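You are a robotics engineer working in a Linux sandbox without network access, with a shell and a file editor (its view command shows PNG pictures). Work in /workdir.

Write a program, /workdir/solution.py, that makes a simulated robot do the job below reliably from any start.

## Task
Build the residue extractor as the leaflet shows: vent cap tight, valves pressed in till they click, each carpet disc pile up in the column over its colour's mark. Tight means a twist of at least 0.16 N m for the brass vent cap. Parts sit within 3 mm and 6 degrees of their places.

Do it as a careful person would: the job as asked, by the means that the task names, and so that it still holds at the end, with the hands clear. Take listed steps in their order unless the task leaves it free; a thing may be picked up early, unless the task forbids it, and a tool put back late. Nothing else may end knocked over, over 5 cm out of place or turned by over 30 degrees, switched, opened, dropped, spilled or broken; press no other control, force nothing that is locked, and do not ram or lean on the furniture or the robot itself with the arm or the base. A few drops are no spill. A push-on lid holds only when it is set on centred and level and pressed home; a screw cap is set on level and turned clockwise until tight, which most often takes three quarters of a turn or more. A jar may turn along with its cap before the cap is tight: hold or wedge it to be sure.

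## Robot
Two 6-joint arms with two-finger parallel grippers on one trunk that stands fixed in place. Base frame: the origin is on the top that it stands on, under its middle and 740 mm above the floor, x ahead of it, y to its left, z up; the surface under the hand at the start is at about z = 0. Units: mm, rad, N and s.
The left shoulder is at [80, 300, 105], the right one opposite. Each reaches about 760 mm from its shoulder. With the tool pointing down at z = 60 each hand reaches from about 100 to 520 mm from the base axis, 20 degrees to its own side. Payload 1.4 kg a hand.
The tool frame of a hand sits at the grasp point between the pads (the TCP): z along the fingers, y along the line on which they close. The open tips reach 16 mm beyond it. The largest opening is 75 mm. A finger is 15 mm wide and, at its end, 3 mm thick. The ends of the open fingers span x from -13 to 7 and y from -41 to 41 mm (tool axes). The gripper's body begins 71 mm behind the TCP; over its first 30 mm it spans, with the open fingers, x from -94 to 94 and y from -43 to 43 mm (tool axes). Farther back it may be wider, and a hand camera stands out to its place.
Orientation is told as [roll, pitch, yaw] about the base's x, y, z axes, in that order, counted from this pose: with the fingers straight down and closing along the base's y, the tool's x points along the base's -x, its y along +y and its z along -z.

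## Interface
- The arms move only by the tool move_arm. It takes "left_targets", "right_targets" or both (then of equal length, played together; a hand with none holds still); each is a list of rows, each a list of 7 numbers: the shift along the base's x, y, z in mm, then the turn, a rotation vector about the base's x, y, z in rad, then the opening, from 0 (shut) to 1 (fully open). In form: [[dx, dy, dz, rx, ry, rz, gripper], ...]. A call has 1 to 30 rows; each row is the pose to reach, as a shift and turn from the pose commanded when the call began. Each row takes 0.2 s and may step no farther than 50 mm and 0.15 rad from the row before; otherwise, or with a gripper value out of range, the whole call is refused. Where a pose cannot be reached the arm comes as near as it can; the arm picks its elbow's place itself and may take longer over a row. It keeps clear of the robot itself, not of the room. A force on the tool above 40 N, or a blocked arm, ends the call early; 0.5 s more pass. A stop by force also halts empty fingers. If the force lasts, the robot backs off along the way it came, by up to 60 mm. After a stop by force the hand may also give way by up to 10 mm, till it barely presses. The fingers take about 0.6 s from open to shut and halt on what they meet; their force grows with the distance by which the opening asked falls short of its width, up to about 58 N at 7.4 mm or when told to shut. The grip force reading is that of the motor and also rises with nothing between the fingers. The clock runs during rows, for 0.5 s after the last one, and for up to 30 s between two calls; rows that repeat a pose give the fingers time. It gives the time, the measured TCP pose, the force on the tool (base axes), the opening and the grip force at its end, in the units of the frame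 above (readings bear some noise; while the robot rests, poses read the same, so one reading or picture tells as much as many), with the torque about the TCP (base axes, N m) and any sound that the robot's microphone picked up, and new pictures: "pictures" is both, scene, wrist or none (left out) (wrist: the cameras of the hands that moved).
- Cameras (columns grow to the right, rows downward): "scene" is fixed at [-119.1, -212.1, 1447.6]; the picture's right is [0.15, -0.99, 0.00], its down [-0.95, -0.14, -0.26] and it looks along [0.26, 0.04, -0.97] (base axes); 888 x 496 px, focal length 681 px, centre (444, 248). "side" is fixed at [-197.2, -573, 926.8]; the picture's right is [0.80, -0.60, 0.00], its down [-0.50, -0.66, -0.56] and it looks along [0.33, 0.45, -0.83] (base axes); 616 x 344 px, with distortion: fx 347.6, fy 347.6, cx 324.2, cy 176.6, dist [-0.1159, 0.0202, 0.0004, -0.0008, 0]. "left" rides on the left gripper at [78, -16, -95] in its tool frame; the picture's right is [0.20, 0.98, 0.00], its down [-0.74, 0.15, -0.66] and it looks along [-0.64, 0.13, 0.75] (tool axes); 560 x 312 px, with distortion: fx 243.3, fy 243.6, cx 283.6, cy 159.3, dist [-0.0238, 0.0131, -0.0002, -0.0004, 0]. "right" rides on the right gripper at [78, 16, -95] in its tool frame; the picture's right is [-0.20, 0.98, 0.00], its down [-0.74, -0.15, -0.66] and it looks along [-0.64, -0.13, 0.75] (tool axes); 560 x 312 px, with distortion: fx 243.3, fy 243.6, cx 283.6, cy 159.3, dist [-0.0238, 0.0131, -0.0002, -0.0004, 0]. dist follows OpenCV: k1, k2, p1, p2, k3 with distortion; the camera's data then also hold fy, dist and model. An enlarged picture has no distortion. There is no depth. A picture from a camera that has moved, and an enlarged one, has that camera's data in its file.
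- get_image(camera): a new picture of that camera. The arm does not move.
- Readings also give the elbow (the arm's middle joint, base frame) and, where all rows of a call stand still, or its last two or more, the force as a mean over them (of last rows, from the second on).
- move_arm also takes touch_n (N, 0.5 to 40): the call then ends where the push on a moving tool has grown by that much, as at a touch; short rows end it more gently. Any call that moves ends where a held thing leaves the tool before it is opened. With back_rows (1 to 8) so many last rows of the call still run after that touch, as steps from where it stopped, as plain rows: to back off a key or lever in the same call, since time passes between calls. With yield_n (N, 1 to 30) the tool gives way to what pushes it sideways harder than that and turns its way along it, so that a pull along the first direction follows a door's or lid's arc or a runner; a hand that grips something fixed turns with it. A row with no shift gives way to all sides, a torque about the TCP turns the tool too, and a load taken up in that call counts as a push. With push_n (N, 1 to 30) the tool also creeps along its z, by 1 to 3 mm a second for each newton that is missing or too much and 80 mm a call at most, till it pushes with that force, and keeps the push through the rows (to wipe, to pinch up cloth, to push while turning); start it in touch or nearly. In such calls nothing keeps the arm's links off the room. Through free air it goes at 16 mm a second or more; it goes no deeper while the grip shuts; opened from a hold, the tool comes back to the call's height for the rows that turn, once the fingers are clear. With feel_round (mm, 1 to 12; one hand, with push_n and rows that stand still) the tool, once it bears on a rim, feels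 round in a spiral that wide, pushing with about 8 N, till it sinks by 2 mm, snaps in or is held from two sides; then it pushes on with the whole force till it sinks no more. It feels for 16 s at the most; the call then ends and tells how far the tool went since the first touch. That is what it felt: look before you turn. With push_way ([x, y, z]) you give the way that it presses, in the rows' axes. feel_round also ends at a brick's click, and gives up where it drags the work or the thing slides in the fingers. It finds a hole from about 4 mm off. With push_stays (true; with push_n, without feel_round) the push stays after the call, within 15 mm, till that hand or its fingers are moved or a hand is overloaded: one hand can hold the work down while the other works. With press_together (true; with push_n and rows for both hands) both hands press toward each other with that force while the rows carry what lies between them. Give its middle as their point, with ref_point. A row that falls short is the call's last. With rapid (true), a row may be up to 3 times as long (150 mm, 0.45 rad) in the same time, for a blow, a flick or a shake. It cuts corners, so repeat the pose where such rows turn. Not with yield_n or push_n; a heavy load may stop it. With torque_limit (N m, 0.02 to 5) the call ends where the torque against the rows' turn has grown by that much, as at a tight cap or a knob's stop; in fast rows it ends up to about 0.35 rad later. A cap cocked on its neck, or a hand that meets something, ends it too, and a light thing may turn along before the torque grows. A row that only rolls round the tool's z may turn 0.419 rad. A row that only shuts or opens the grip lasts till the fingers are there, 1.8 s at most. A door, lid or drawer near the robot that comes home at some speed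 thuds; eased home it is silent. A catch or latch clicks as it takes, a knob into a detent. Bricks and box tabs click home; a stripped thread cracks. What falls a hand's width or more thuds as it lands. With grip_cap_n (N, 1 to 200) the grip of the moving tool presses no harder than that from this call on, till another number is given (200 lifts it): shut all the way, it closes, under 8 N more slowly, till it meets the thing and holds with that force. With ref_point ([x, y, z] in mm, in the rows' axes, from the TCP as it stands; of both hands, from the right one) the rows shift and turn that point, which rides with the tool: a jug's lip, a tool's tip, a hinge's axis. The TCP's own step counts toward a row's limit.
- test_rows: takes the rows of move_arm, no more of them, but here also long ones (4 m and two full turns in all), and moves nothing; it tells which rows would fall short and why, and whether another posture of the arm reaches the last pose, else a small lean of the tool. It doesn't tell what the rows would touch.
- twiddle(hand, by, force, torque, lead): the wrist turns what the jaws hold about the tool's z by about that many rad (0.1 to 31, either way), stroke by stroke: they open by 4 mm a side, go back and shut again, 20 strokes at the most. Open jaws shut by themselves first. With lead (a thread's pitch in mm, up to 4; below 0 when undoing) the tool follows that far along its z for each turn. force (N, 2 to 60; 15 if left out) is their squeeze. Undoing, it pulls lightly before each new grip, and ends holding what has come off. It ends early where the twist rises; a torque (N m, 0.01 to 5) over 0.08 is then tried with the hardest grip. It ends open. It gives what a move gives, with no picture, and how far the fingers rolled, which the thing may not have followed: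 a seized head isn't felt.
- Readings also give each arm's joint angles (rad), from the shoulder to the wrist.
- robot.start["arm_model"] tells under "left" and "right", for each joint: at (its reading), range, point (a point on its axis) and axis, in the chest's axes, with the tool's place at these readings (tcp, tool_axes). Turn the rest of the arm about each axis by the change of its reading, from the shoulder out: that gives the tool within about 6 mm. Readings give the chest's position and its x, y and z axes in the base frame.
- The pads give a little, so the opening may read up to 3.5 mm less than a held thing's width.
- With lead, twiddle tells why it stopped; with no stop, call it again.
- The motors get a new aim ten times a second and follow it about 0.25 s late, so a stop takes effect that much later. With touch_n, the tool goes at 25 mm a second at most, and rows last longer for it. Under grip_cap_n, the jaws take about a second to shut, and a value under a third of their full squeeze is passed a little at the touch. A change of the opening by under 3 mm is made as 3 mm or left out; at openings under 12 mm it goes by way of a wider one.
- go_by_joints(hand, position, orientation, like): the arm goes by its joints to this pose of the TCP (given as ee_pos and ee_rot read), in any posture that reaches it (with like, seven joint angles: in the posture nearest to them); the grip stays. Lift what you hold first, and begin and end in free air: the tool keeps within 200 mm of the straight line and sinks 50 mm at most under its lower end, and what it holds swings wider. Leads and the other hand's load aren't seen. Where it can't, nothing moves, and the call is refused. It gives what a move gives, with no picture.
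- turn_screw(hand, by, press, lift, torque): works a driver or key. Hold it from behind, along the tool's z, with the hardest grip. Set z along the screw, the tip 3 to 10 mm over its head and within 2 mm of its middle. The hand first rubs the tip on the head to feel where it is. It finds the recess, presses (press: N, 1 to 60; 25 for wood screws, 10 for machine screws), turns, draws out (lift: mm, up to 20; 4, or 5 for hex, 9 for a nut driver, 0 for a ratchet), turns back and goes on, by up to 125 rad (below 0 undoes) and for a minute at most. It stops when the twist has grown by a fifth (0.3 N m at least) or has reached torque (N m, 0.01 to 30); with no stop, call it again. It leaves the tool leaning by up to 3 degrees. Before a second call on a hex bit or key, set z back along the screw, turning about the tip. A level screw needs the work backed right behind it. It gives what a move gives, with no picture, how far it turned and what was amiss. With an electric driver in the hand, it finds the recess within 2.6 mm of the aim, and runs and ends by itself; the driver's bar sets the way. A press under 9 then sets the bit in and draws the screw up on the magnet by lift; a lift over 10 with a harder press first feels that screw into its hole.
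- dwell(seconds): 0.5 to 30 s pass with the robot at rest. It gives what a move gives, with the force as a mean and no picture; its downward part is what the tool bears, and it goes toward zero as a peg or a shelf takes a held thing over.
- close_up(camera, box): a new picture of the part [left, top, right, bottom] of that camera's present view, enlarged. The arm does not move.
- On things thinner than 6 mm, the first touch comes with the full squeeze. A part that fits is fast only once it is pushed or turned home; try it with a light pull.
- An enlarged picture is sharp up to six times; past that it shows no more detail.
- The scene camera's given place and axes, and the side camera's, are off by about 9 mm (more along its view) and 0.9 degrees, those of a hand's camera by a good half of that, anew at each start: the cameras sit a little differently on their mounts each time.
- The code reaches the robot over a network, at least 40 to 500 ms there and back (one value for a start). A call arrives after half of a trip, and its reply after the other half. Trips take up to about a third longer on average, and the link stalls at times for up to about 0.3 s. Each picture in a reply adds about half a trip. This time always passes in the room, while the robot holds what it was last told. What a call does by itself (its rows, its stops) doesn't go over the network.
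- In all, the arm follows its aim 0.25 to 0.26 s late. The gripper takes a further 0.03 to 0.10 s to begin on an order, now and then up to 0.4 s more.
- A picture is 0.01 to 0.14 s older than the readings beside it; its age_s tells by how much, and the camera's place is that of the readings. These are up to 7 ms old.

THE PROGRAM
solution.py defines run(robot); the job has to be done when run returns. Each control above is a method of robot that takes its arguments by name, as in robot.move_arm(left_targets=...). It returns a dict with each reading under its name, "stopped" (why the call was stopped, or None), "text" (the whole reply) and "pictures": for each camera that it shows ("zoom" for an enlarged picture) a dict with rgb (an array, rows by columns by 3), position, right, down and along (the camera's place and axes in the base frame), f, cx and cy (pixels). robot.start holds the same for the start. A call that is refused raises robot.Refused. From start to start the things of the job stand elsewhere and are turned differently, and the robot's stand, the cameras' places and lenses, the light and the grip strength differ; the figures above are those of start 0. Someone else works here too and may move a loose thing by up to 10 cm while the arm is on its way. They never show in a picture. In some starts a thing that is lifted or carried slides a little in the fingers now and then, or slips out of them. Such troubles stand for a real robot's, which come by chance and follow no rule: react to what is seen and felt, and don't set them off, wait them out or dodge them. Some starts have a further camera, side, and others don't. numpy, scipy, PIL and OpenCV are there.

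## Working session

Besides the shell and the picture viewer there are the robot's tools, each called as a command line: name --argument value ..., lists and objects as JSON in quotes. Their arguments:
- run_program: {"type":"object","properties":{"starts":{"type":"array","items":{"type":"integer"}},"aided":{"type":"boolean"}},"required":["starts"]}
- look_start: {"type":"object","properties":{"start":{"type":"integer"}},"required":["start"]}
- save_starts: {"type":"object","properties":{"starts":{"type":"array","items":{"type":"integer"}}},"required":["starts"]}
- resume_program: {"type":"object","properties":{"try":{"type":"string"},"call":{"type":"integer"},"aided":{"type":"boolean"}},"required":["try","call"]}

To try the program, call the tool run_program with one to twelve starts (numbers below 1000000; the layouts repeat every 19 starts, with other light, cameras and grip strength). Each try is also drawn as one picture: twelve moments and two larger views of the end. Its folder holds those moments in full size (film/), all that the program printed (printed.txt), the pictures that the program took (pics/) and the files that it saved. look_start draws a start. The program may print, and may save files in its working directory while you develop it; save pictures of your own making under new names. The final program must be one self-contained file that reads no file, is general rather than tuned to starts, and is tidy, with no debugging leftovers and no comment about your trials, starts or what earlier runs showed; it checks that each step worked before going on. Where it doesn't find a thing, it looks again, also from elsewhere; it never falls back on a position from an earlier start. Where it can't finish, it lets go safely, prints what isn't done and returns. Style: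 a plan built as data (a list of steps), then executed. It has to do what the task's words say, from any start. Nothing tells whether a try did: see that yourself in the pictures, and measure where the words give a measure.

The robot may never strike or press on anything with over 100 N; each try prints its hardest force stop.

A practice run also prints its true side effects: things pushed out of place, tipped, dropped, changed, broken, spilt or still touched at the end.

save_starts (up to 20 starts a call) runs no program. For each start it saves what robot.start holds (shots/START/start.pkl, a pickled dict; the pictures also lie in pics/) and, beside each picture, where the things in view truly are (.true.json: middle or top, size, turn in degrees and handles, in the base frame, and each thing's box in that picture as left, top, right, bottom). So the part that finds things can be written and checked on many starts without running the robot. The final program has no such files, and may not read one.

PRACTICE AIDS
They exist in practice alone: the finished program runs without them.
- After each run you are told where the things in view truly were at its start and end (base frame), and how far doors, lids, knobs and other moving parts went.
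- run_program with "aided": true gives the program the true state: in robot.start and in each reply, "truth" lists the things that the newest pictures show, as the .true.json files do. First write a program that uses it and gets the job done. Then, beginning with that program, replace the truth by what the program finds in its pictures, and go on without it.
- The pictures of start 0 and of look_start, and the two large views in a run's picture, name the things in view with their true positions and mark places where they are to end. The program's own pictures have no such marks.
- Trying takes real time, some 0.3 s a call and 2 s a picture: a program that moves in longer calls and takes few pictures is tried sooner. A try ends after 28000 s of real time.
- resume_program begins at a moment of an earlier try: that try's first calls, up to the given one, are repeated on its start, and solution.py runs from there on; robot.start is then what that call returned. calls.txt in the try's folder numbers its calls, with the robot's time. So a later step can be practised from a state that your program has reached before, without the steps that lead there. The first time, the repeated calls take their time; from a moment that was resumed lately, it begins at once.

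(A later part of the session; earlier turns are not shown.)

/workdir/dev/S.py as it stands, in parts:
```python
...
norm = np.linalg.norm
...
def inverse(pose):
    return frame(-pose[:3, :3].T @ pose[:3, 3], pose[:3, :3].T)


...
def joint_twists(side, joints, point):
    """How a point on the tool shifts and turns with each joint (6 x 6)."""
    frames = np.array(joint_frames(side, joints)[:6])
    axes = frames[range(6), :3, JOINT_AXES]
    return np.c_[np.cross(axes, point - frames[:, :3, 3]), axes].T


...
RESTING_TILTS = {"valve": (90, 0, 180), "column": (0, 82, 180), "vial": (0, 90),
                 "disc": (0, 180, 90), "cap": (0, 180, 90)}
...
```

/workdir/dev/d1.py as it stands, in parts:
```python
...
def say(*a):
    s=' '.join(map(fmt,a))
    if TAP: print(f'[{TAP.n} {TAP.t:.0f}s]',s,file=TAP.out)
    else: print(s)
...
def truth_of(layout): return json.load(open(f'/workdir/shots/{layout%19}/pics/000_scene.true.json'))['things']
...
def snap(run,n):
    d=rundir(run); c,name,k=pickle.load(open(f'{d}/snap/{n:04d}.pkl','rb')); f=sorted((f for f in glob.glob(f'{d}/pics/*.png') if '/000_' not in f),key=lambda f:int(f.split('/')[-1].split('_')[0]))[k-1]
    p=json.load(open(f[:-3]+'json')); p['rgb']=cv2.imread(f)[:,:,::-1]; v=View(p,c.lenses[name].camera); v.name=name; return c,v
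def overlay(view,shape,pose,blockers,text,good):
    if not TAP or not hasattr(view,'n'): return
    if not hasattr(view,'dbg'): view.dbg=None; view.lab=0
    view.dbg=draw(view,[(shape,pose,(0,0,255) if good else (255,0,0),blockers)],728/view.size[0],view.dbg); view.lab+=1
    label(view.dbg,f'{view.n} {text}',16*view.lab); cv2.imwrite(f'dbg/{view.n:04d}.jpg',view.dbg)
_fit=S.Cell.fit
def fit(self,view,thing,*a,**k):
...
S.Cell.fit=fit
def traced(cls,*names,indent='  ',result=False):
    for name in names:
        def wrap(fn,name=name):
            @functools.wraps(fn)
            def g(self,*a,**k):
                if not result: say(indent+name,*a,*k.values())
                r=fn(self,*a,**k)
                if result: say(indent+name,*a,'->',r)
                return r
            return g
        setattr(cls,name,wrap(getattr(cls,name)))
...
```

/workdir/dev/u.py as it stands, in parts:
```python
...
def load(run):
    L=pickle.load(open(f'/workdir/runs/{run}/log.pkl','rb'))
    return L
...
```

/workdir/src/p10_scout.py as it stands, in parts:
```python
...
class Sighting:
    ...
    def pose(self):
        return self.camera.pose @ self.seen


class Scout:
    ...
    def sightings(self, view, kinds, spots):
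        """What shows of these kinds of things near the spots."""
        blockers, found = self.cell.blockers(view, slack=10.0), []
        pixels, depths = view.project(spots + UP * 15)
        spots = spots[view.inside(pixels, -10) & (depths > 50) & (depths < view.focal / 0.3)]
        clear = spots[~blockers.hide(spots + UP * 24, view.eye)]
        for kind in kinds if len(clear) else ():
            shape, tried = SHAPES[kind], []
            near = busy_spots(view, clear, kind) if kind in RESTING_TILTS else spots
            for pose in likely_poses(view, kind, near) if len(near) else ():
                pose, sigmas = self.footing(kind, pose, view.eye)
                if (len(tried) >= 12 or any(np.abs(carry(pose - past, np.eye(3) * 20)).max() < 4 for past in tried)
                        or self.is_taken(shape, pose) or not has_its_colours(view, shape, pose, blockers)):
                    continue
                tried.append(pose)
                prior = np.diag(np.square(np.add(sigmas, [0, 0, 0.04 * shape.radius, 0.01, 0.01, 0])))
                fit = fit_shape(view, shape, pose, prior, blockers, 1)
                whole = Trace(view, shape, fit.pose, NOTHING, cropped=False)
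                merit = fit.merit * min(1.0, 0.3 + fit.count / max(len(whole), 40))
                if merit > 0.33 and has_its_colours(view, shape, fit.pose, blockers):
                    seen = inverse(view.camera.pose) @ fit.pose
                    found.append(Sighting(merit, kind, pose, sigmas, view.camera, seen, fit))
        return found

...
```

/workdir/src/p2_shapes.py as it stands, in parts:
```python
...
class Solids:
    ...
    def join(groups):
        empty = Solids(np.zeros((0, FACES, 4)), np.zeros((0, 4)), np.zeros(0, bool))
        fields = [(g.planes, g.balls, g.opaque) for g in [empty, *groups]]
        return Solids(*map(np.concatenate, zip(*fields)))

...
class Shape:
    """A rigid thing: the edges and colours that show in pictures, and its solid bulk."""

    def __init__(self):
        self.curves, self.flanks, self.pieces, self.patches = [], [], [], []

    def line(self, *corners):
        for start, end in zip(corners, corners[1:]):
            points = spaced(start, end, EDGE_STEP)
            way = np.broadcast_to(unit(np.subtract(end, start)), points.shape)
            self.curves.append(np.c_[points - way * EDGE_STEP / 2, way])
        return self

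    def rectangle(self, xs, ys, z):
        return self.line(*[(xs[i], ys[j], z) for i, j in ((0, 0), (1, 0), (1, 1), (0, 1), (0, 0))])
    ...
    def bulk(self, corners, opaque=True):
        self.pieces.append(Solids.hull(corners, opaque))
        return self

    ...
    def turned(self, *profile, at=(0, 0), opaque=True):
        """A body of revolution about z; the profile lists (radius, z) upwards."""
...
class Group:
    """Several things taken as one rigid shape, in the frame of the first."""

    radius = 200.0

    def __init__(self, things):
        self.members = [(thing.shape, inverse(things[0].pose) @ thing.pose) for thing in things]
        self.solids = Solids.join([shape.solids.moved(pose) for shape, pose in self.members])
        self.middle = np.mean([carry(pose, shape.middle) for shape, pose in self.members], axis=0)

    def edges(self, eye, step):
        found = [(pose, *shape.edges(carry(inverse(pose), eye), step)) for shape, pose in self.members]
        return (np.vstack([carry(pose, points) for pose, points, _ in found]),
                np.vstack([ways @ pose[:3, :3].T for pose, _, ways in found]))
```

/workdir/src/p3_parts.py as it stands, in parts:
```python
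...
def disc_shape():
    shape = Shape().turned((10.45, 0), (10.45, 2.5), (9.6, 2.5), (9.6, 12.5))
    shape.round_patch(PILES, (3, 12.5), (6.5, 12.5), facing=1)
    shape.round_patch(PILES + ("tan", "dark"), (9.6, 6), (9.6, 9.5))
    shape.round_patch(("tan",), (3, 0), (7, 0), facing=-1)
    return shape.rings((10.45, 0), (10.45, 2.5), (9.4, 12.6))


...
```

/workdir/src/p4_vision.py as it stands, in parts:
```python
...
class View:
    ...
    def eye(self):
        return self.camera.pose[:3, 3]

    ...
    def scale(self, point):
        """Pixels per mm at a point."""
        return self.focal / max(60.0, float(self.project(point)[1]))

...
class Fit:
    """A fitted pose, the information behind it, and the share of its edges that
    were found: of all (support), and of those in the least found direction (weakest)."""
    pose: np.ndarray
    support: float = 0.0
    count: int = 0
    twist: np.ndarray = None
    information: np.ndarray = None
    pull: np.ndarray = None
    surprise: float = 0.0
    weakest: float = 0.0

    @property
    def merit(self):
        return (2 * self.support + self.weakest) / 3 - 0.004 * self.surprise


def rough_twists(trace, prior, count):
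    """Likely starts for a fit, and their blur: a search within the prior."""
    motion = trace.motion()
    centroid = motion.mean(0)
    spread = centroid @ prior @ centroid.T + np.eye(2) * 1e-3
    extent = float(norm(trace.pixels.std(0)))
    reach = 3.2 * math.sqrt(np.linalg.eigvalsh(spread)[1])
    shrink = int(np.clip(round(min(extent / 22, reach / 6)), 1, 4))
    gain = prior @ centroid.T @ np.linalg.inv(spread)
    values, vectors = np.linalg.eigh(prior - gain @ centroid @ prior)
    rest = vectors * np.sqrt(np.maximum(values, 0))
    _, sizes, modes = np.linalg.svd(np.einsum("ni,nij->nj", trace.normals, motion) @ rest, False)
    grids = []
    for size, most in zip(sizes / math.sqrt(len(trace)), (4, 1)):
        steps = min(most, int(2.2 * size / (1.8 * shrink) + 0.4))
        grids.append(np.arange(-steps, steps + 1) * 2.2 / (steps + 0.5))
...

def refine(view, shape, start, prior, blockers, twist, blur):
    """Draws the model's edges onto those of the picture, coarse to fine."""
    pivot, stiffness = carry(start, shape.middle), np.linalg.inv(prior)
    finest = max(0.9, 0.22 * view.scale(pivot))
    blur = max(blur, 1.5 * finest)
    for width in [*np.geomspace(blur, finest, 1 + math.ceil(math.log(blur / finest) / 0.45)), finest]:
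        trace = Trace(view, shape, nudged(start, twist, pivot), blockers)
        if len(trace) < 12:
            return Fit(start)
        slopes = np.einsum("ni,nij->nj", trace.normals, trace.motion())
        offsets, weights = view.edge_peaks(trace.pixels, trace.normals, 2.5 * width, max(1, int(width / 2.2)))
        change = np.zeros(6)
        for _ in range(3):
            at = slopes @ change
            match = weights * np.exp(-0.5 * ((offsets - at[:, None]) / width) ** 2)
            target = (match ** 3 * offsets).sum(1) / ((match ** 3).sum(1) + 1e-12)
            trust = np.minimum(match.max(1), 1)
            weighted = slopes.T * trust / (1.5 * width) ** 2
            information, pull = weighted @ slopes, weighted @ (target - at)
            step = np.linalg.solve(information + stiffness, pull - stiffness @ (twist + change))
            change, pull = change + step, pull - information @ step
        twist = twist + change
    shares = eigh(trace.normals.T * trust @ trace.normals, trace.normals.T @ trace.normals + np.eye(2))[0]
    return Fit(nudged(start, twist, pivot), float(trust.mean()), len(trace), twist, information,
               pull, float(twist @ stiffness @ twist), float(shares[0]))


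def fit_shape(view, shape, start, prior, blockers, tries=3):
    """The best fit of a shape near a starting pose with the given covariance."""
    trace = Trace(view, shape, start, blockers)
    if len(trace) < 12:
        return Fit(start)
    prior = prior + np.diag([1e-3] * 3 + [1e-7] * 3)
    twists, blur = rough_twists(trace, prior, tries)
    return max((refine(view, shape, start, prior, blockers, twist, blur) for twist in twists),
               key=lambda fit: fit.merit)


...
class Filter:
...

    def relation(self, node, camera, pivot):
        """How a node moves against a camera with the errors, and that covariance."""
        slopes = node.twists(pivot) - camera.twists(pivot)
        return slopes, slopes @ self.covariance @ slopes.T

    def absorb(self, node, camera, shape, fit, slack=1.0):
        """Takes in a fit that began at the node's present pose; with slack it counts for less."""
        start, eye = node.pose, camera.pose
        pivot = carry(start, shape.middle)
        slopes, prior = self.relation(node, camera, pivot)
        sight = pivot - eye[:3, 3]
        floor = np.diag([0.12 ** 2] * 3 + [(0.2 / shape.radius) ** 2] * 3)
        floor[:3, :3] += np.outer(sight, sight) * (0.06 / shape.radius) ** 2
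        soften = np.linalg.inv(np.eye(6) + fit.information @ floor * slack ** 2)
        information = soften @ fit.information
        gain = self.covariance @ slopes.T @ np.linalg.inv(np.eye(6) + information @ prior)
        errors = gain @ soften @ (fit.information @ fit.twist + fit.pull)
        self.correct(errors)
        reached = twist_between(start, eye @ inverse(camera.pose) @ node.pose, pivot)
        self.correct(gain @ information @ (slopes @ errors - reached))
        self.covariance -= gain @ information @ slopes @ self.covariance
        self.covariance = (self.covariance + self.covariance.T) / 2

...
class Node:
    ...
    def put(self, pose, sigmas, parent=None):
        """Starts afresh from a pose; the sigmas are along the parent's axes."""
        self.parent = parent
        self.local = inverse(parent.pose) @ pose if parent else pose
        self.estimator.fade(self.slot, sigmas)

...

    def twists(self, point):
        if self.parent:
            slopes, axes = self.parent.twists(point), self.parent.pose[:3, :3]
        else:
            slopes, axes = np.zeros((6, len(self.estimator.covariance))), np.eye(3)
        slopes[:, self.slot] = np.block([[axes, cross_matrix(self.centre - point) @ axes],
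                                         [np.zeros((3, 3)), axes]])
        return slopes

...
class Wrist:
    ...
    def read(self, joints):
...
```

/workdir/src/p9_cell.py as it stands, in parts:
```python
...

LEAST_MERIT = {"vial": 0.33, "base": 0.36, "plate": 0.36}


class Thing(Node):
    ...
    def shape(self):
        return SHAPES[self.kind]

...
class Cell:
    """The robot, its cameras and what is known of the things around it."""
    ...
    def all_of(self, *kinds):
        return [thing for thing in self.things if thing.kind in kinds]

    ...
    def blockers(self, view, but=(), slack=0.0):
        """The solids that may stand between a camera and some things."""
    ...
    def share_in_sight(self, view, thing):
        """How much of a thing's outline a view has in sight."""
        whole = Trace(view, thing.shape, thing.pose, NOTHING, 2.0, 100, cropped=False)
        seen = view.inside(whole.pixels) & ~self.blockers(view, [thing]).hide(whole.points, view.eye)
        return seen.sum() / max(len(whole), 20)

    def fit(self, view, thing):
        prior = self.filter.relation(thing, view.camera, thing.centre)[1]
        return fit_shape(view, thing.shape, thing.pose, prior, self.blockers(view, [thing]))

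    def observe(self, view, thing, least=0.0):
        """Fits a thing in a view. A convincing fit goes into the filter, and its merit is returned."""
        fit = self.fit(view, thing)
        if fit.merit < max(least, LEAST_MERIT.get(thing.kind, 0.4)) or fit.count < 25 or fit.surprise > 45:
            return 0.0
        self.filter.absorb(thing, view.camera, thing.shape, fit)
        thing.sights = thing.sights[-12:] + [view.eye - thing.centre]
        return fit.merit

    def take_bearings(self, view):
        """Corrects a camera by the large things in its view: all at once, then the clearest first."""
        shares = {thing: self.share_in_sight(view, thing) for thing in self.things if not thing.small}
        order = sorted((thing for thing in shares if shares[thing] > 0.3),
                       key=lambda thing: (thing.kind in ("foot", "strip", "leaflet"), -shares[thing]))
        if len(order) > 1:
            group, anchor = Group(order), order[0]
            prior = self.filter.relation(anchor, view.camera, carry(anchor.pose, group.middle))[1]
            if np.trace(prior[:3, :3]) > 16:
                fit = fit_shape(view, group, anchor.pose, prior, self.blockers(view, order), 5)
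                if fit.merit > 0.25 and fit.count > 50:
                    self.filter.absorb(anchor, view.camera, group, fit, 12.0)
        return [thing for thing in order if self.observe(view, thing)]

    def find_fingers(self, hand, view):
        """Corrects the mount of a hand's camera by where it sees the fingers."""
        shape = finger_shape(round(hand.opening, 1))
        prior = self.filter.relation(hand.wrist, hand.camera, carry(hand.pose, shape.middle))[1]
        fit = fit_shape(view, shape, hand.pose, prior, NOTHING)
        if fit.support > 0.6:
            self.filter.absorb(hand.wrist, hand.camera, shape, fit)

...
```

```bash
cd /workdir/src; cat > /workdir/dev/ed.py <<'E'
def sub(f,a,b,n=1):
    f='/workdir/src/'+f if not f.startswith('/') else f
    s=open(f).read(); assert s.count(a)>=1,(f,a); open(f,'w').write(s.replace(a,b,n))
E
cd ../dev; python - <<'E'
from ed import sub
sub('p2_shapes.py','''    """A rigid thing: the edges and colours that show in pictures, and its solid bulk."""

    def __init__(self):
        self.curves,''','''    """A rigid thing: the edges and colours that show in pictures, and its solid bulk.
    Its outline is smooth only at scales coarser than its roughness."""

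    def __init__(self, roughness=0.0):
        self.roughness = roughness
        self.curves,''')
sub('p2_shapes.py','    radius = 200.0\n','    radius, roughness = 200.0, 0.0\n')
sub('p3_parts.py','shape = Shape().turned((10.45, 0)','shape = Shape(0.65).turned((10.45, 0)')
sub('p4_vision.py','''    weakest: float = 0.0

''','''    weakest: float = 0.0
    grain: float = 1.0

''')
sub('p4_vision.py','''    """A fitted pose, the information behind it, and the share of its edges that
    were found: of all (support), and of those in the least found direction (weakest)."""''','''    """A fitted pose, the information behind it, the mm to a pixel (grain), and the share of
    its edges that were found: of all (support), and in the least found direction (weakest)."""''')
sub('p4_vision.py','def rough_twists(trace, prior, count):','def rough_twists(trace, prior, count, coarse):')
sub('p4_vision.py','shrink = int(np.clip(round(min(extent / 22, reach / 6)), 1, 4))','shrink = max(coarse, min(4, round(min(extent / 22, reach / 6))))')
sub('p4_vision.py','def refine(view, shape, start, prior, blockers, twist, blur):','def refine(view, shape, start, prior, blockers, twist, blur, coarse):')
sub('p4_vision.py','finest = max(0.9, 0.22 * view.scale(pivot))','finest = max(0.9 * coarse, 0.22 * view.scale(pivot))')
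sub('p4_vision.py','max(1, int(width / 2.2)))','max(coarse, int(width / 2.2)))')
sub('p4_vision.py','float(shares[0]))','float(shares[0]), 1 / view.scale(pivot))')
sub('p4_vision.py','''    twists, blur = rough_twists(trace, prior, tries)
    return max((refine(view, shape, start, prior, blockers, twist, blur) for twist in twists),''','''    coarse = max(1, round(shape.roughness * view.scale(trace.pivot)))
    twists, blur = rough_twists(trace, prior, tries, coarse)
    return max((refine(view, shape, start, prior, blockers, twist, blur, coarse) for twist in twists),''')
sub('p4_vision.py','''    def relation(''','''    def loosen(self, slot, sigmas):
        self.covariance[slot, slot] += np.diag(np.square(sigmas))

    def relation(''')
sub('p4_vision.py','''        floor = np.diag([0.12 ** 2] * 3 + [(0.2 / shape.radius) ** 2] * 3)
        floor[:3, :3] += np.outer(sight, sight) * (0.06 / shape.radius) ** 2
        soften = np.linalg.inv(np.eye(6) + fit.information @ floor * slack ** 2)''','''        floor = np.diag([1.0] * 3 + [(1.7 / shape.radius) ** 2] * 3)
        floor[:3, :3] += np.outer(sight, sight) * (0.5 / shape.radius) ** 2
        floor *= (0.11 ** 2 + (0.6 * fit.grain) ** 2) * slack ** 2
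        soften = np.linalg.inv(np.eye(6) + fit.information @ floor)''')
sub('p4_vision.py','''        self.parent = parent
        self.local =''','''        self.parent, self.sigmas = parent, sigmas
        self.local =''')
sub('p4_vision.py','''    def twists(self, point):
        slopes = np.zeros((6, len(self.estimator.covariance)))
        twists = joint_twists(''','''    def loosen(self):
        self.estimator.loosen(self.slot, self.SIGMAS * np.repeat([0, 0, 0, 0, 1.5], 6))

    def twists(self, point):
        slopes = np.zeros((6, len(self.estimator.covariance)))
        twists = joint_twists(''')
sub('p9_cell.py','''"plate": 0.36}
''','''"plate": 0.36, "strip": 0.45}
DOUBT = np.array([4.0, 4.0, 4.0, 0.04, 0.04, 0.04])
''')
sub('p9_cell.py','''    def fit(self, view, thing):
        prior = self.filter.relation(thing, view.camera, thing.centre)[1]
''','''    def fit(self, view, thing, doubt=0.0):
        prior = self.filter.relation(thing, view.camera, thing.centre)[1] + np.diag(np.square(doubt * DOUBT))
''')
sub('p9_cell.py','''        """Fits a thing in a view. A convincing fit goes into the filter, and its merit is returned."""
        fit = self.fit(view, thing)
        if fit.merit < max(least, LEAST_MERIT.get(thing.kind, 0.4)) or fit.count < 25 or fit.surprise > 45:
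            return 0.0
''','''        """Fits a thing in a view. A convincing fit goes into the filter, and its merit is returned.
        If a wider search does clearly better, the filter was too sure of itself."""
        near, wide = self.fit(view, thing), self.fit(view, thing, 1.0)
        fit = wide if wide.merit > max(near.merit + 0.07, 0.44) else near
        if fit.merit < max(least, LEAST_MERIT.get(thing.kind, 0.4)) or fit.count < 25 or fit.surprise > 45:
            return 0.0
        if fit is wide:
            self.filter.loosen(thing.slot, np.minimum(thing.sigmas, DOUBT))
            if view.camera.parent:
                view.camera.parent.loosen()
''')
sub('p9_cell.py','group, fit, 12.0)','group, fit, 3.0)')
sub('p9_cell.py','''            if np.trace(prior[:3, :3]) > 16:
                fit = fit_shape(view, group, anchor.pose, prior, self.blockers(view, order), 5)''','''            if np.trace(prior[:3, :3]) > 16:
                fit = fit_shape(view, group, anchor.pose, 1.5 * prior, self.blockers(view, order), 5)''')
sub('p10_scout.py','prior, blockers, 1)','prior, blockers, 1 if kind in RESTING_TILTS else 3)')
s=open('d1.py').read()
a=s.index('_fit=S.Cell.fit'); b=s.index('def traced')
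s=s[:a]+'''_fit=S.Cell.fit; _obs=S.Cell.observe; FITS=[]; STAT=[]
def fit(self,view,thing,*a,**k):
    f=_fit(self,view,thing,*a,**k); FITS.append(f); return f
def observe(self,view,thing,*a,**k):
    FITS.clear(); bl=self.blockers(view,[thing]); cam=view.camera.pose; r=_obs(self,view,thing,*a,**k); n=FITS[0]; w=FITS[-1]; f=w if r and r==w.merit and r!=n.merit else n
    STAT.append((thing.kind,r,f is not n,n.surprise,view.focal,getattr(view,'name','')))
    if f.count:
        overlay(view,thing.shape,view.camera.pose@inverse(cam)@f.pose,bl,f'{thing.kind} {f.merit:.2f} s{f.surprise:.0f}',r>0)
        say('      fit' if r else '      NOFIT',getattr(view,'name',''),thing.kind,f'm {n.merit:.2f}/{w.merit:.2f}{" WIDE" if f is not n else ""} n {f.count} sur {f.surprise:.0f} {1/f.grain:.1f}px',(f.twist*[1,1,1,57.3,57.3,57.3]).round(1))
    return r
S.Cell.fit=fit; S.Cell.observe=observe
'''+s[b:]
open('d1.py','w').write(s)
E
python build.py; cat > t47.py <<'E'
from d1 import *
import d1,sys
from multiprocessing import Pool
class R:
    Refused=Exception
def start_of(d):
    r=R(); P={}
    for f in glob.glob(d+'/pics/000_*.png'):
        p=json.load(open(f[:-3]+'json')); p['rgb']=cv2.imread(f)[:,:,::-1]; P[f.split('000_')[-1][:-4]]=p
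    r.start=dict(pickle.load(open(d+'/log.pkl','rb'))[0][2]); r.start['pictures']=P; return r
def job(d):
    run=d.split('/')[-1]; lay=int(run.split('start')[1])%19; STAT.clear(); out=[]
    d1.say=lambda *a:out.append(' '.join(map(fmt,a)))
    N=sorted(int(f[-8:-4]) for f in glob.glob(d+'/snap/*.pkl')); c=None; sc=None
    for n in N:
        c0,v=snap(run,n)
        if c is None:
            if v.name=='scene': continue
            c=c0
            for t in c.things:
                t.sigmas=[30,30,.25,.015,.015,.1] if t.kind!='foot' else [.6]*3+[.003]*3
                if t.kind!='foot': c.filter.loosen(t.slot,[1,1,0,0,0,.01])
        for h,h0 in zip(c.hands,c0.hands): h.wrist.read(h0.wrist.joints); h.opening=h0.opening
        v.camera=c.lenses[v.name].camera; h=[h for h in c.hands if h.name==v.name][0]
        if v.focal<300:
            if sc is not None and norm(sc-h.wrist.joints)<.01: continue
            sc=h.wrist.joints; out.append(f'--{n}'); c.find_fingers(h,v); c.take_bearings(v)
        elif v.focal>700:
            for t in c.things:
                if t.small and len(t.sights)<4 and c.share_in_sight(v,t)>.85: c.observe(v,t)
    e=[]
    for tt in truth_of(lay):
        k=tt['name'].split()[-1]; t=min(c.all_of(k),key=lambda t:norm(t.centre-tt['centre']),default=None)
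        if t is not None and norm(t.centre-tt['centre'])<25: e.append((t.centre-tt['centre'])[:2])
    e=np.array(e); open(f'/tmp/rep_{run}.txt','w').write('\n'.join(out))
    big=[s for s in STAT if s[0] not in RESTING_TILTS]; sm=[s for s in STAT if s[0] in RESTING_TILTS]
    return f'{run} mean {e.mean(0).round(1)} sd {e.std(0).round(1)} max {norm(e-e.mean(0),axis=1).max():.1f} '+' | '.join(f'n {len(q)} no {sum(s[1]==0 for s in q)} wide {sum(s[2] for s in q)} sur {np.median([s[3] for s in q if s[1]]):.1f}' for q in (big,sm))
if __name__=='__main__':
    for r in Pool(2).map(job,sorted(glob.glob('/workdir/runs/017_*'))): print(r)
E
time python t47.py
```

```text
017_start190 mean [-1.8 -0.7] sd [2.5 1.9] max 5.0 n 57 no 3 wide 10 sur 2.8 | n 33 no 4 wide 0 sur 3.2
017_start191 mean [-0.7  1.8] sd [1.4 0.7] max 3.1 n 65 no 3 wide 13 sur 3.6 | n 37 no 0 wide 3 sur 2.5
017_start192 mean [-0.5 -0.8] sd [1.3 1.8] max 3.7 n 63 no 6 wide 17 sur 6.2 | n 33 no 3 wide 4 sur 2.0
017_start193 mean [-2.1 -3.1] sd [1.8 1.6] max 4.7 n 59 no 1 wide 15 sur 4.3 | n 34 no 0 wide 2 sur 1.7
017_start194 mean [-9.3 -1.7] sd [1.7 2.3] max 4.9 n 73 no 7 wide 18 sur 3.4 | n 32 no 2 wide 0 sur 2.7
017_start197 mean [-1.7  4. ] sd [2.8 1.7] max 5.3 n 51 no 2 wide 15 sur 3.1 | n 30 no 2 wide 2 sur 2.3
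017_start199 mean [0.3 1.2] sd [1.8 1.1] max 2.9 n 70 no 3 wide 16 sur 3.7 | n 21 no 3 wide 1 sur 3.9
017_start200 mean [-5.   1.1] sd [1.1 1.7] max 4.1 n 47 no 0 wide 12 sur 5.1 | n 21 no 0 wide 0 sur 3.8
017_start201 mean [-5.  -3.1] sd [2.  2.2] max 5.1 n 59 no 0 wide 17 sur 4.4 | n 21 no 1 wide 0 sur 5.9
017_start204 mean [ 4.8 -0.1] sd [1.7 1.5] max 4.8 n 51 no 1 wide 10 sur 4.1 | n 23 no 2 wide 3 sur 3.5
017_start207 mean [-2.6  2.3] sd [2.  1.4] max 3.8 n 46 no 0 wide 12 sur 3.1 | n 22 no 1 wide 0 sur 3.4
017_start208 mean [-0.4 -1.9] sd [3.1 1.3] max 6.1 n 41 no 1 wide 11 sur 5.4 | n 25 no 0 wide 2 sur 4.2
real	1m10.489s
user	2m18.420s
sys	0m1.221s
```

```bash
cd /workdir/dev; cat /tmp/rep_017_start*.txt | grep WIDE | awk '{print $3}' | sort | uniq -c | tr '\n' ' '; sed 's/\.00//g' /tmp/rep_017_start192.txt | head -60 | cut -c1-120
```

```text
     13 base       2 cap       1 column       8 disc      28 foot      12 leaflet      32 lid       7 plate       4 rack      70 strip       1 valve       5 vial --30
      group 6 m 0.53 n 405 sur 2 [ 0.4  4.2  2.8 -0.3  2.4  2.1]
      fit left base m 0.58/0.60 n 572 sur 4 0.6px [-0.4  0.3  3.3 -0.1  1.8  1.3]
      NOFIT left lid m 0.34/0.40 n 150 sur 16 0.4px [-0.6 -3.2  6.9 -1.1  0.7 -0.1]
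      fit left rack m 0.62/0.63 n 206 sur 1 0.7px [-1.5  0.3  0.4  0.1 -0.   0.4]
      fit left plate m 0.75/0.77 n 182 sur 1 1.5px [ 0.5 -1.   0.1 -0.1  0.2  0.1]
      NOFIT left strip m 0.34/0.34 n 95 sur 1 0.4px [ 2.  -0.1 -0.9  0.1 -0.1  0.1]
      fit left leaflet m 0.81/0.84 n 143 sur 10 0.5px [-0.6 -4.2  2.2 -0.1 -0.4  0.5]
      fit left vial m 0.56/0.56 n 316 sur 1 3.9px [ 0.7 -0.2  0.3 -0.1  0.5  0.1]
      fit left valve m 0.47/0.55 WIDE n 270 sur 1 4.7px [-3.   0.3 -1.   0.7 -1.5  0.5]
--34
      group 3 m 0.61 n 359 sur 3 [-5.6 -3.   4.  -1.   0.2 -0.1]
      fit left base m 0.63/0.63 n 367 sur 1 1.0px [-1.9 -0.7  1.6 -0.3  0.2  0.1]
      fit left rack m 0.60/0.61 n 234 sur 1 0.8px [-0.8 -0.2 -0.3 -0.1  0.1  0.1]
      fit left leaflet m 0.78/0.81 n 193 sur 4 0.7px [ 1.2 -0.2  1.1 -0.1 -0.1  0.5]
      fit left valve m 0.73/0.74 n 262 sur 2 5.2px [-1.4 -1.2  1.   0.1  0.1  0.6]
      fit left disc m 0.47/0.53 n 201 sur 2 4.0px [-0.9  1.1 -0.4  0.3 -0.7  0. ]
      fit left disc m 0.41/0.45 n 141 sur 3 3.8px [ 0.2 -0.3  0.1  0.5 -0.1  0.3]
--40
      group 4 m 0.46 n 407 sur 2 [ 9.1 -3.4  5.5 -1.1  0.2  2. ]
      fit left base m 0.55/0.60 n 352 sur 2 0.8px [ 1.1 -0.6  1.2 -0.5 -0.1  0.3]
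      fit left lid m 0.41/0.54 WIDE n 144 sur 5 0.5px [-1.4 -1.9  8.3 -2.4  0.4 -0.1]
      fit left strip m 0.44/0.52 WIDE n 91 sur 6 0.5px [-6.7  2.8 -8.6  1.6  0.5 -0.1]
      NOFIT left foot m 0.76/0.87 n 23 sur 2 0.7px [ 3.4 -0.2 -1.8  0.  -0.3  0.1]
      fit left valve m 0.70/0.71 n 252 sur 2 4.8px [ 2.   0.3 -1.4  0.1 -0.4  0.2]
      fit left column m 0.62/0.63 n 272 sur 4 3.8px [ 0.3 -1.2  1.7 -0.3  0.2  0.1]
      fit left vial m 0.61/0.63 n 232 sur 2 2.7px [1.1 0.8 0.2 0.1 0.1 0.2]
--47
      group 5 m 0.49 n 347 sur 1 [-2.2 -6.2  5.8  0.  -0.7 -2. ]
      fit right rack m 0.54/0.55 n 351 sur 1 0.8px [ 1.7 -0.4  0.7  0.6  0.  -0.5]
      fit right base m 0.51/0.52 n 354 sur 3 1.0px [ 0.3  1.  -2.   0.5 -0.2 -0.1]
      fit right lid m 0.59/0.65 n 289 sur 8 0.8px [-1.  -2.1  3.8 -0.6  0.6 -0.4]
      fit right strip m 0.54/0.63 WIDE n 92 sur 4 0.7px [ 7.1  0.5 -4.2  2.5 -0.7  0.8]
      fit right leaflet m 0.81/0.80 n 158 sur 2 0.7px [-0.1 -2.   2.3  0.2 -0.2 -0.4]
      fit right disc m 0.47/0.51 n 138 sur 4 3.5px [-2.7  0.3 -0.8  0.3  0.2 -0.1]
      fit right disc m 0.49/0.58 WIDE n 104 sur 1 2.8px [-2.5  1.   0.2  0.3 -0.7 -0. ]
--51
      group 3 m 0.54 n 400 sur 1 [-0.5  0.4  0.1  0.6 -0.1 -0.5]
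      fit right rack m 0.49/0.49 n 292 sur 0 0.7px [-0.8 -0.2 -0.1  0.   0.1  0.1]
      fit right base m 0.53/0.54 n 382 sur 3 1.0px [-0.1  1.5 -0.8  0.6  0.1 -0.5]
      fit right leaflet m 0.77/0.81 n 247 sur 4 0.7px [ 0.6  0.6  1.6  0.2 -0.2  0.1]
      fit right disc m 0.59/0.63 n 201 sur 1 4.2px [-0.8  0.3 -0.9  0.4  0.5  0. ]
      fit right disc m 0.63/0.64 n 138 sur 0 3.4px [ 0.1 -0.   0.   0.1  0.4  0. ]
--55
      fit right base m 0.60/0.63 n 311 sur 2 1.0px [ 0.3  1.2 -0.3  0.4  0.1  0. ]
      fit right lid m 0.51/0.53 n 134 sur 7 0.6px [ 2.8 -1.6  1.7 -0.3 -0.7  0.5]
      fit right rack m 0.65/0.65 n 181 sur 0 1.1px [ 0.5 -0.   0.1  0.1 -0.  -0.1]
      fit right strip m 0.43/0.58 WIDE n 109 sur 5 0.5px [-5.  -0.9 -4.7  1.2  2.  -3.2]
      fit right leaflet m 0.84/0.88 n 213 sur 6 1.0px [-0.5 -0.9  5.6 -0.1 -0.6 -0.2]
      fit right foot m 0.84/0.93 WIDE n 45 sur 0 1.2px [ 2.  -0.7 -1.5  0.2 -0.4  0.5]
      NOFIT right disc m 0.38/0.37 n 105 sur 1 2.3px [-0.8  1.1 -1.7  0.2  0.2  0.1]
--58
      group 2 m 0.39 n 305 sur 11 [ 0.  -0.3  7.1 -0.5 -0.1  0. ]
      fit right lid m 0.50/0.58 WIDE n 439 sur 2 1.0px [-1.2  2.   6.1  0.6  0.1  0.2]
      NOFIT right strip m 0.43/0.49 n 177 sur 12 0.8px [ 3.1  1.9 -2.2  2.7 -0.1  1.6]
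      fit right vial m 0.36/0.48 WIDE n 308 sur 4 3.7px [-0.  -0.4 -8.6 -0.3 -0.7 -0.1]
      fit right disc m 0.53/0.54 n 107 sur 1 2.6px [ 1.9 -1.3  0.5 -0.4 -0.   0.3]
      fit right vial m 0.50/0.51 n 288 sur 2 2.9px [ 0.2 -0.7 -0.7 -0.2 -0.3  0.3]
      fit right disc m 0.42/0.48 n 140 sur 2 3.6px [ 0.1  0.8  0.1 -0.3 -0.1  0. ]
      fit right disc m 0.48/0.51 n 107 sur 0 2.7px [ 0.   0.2  0.1 -0.3  0.  -0. ]
```

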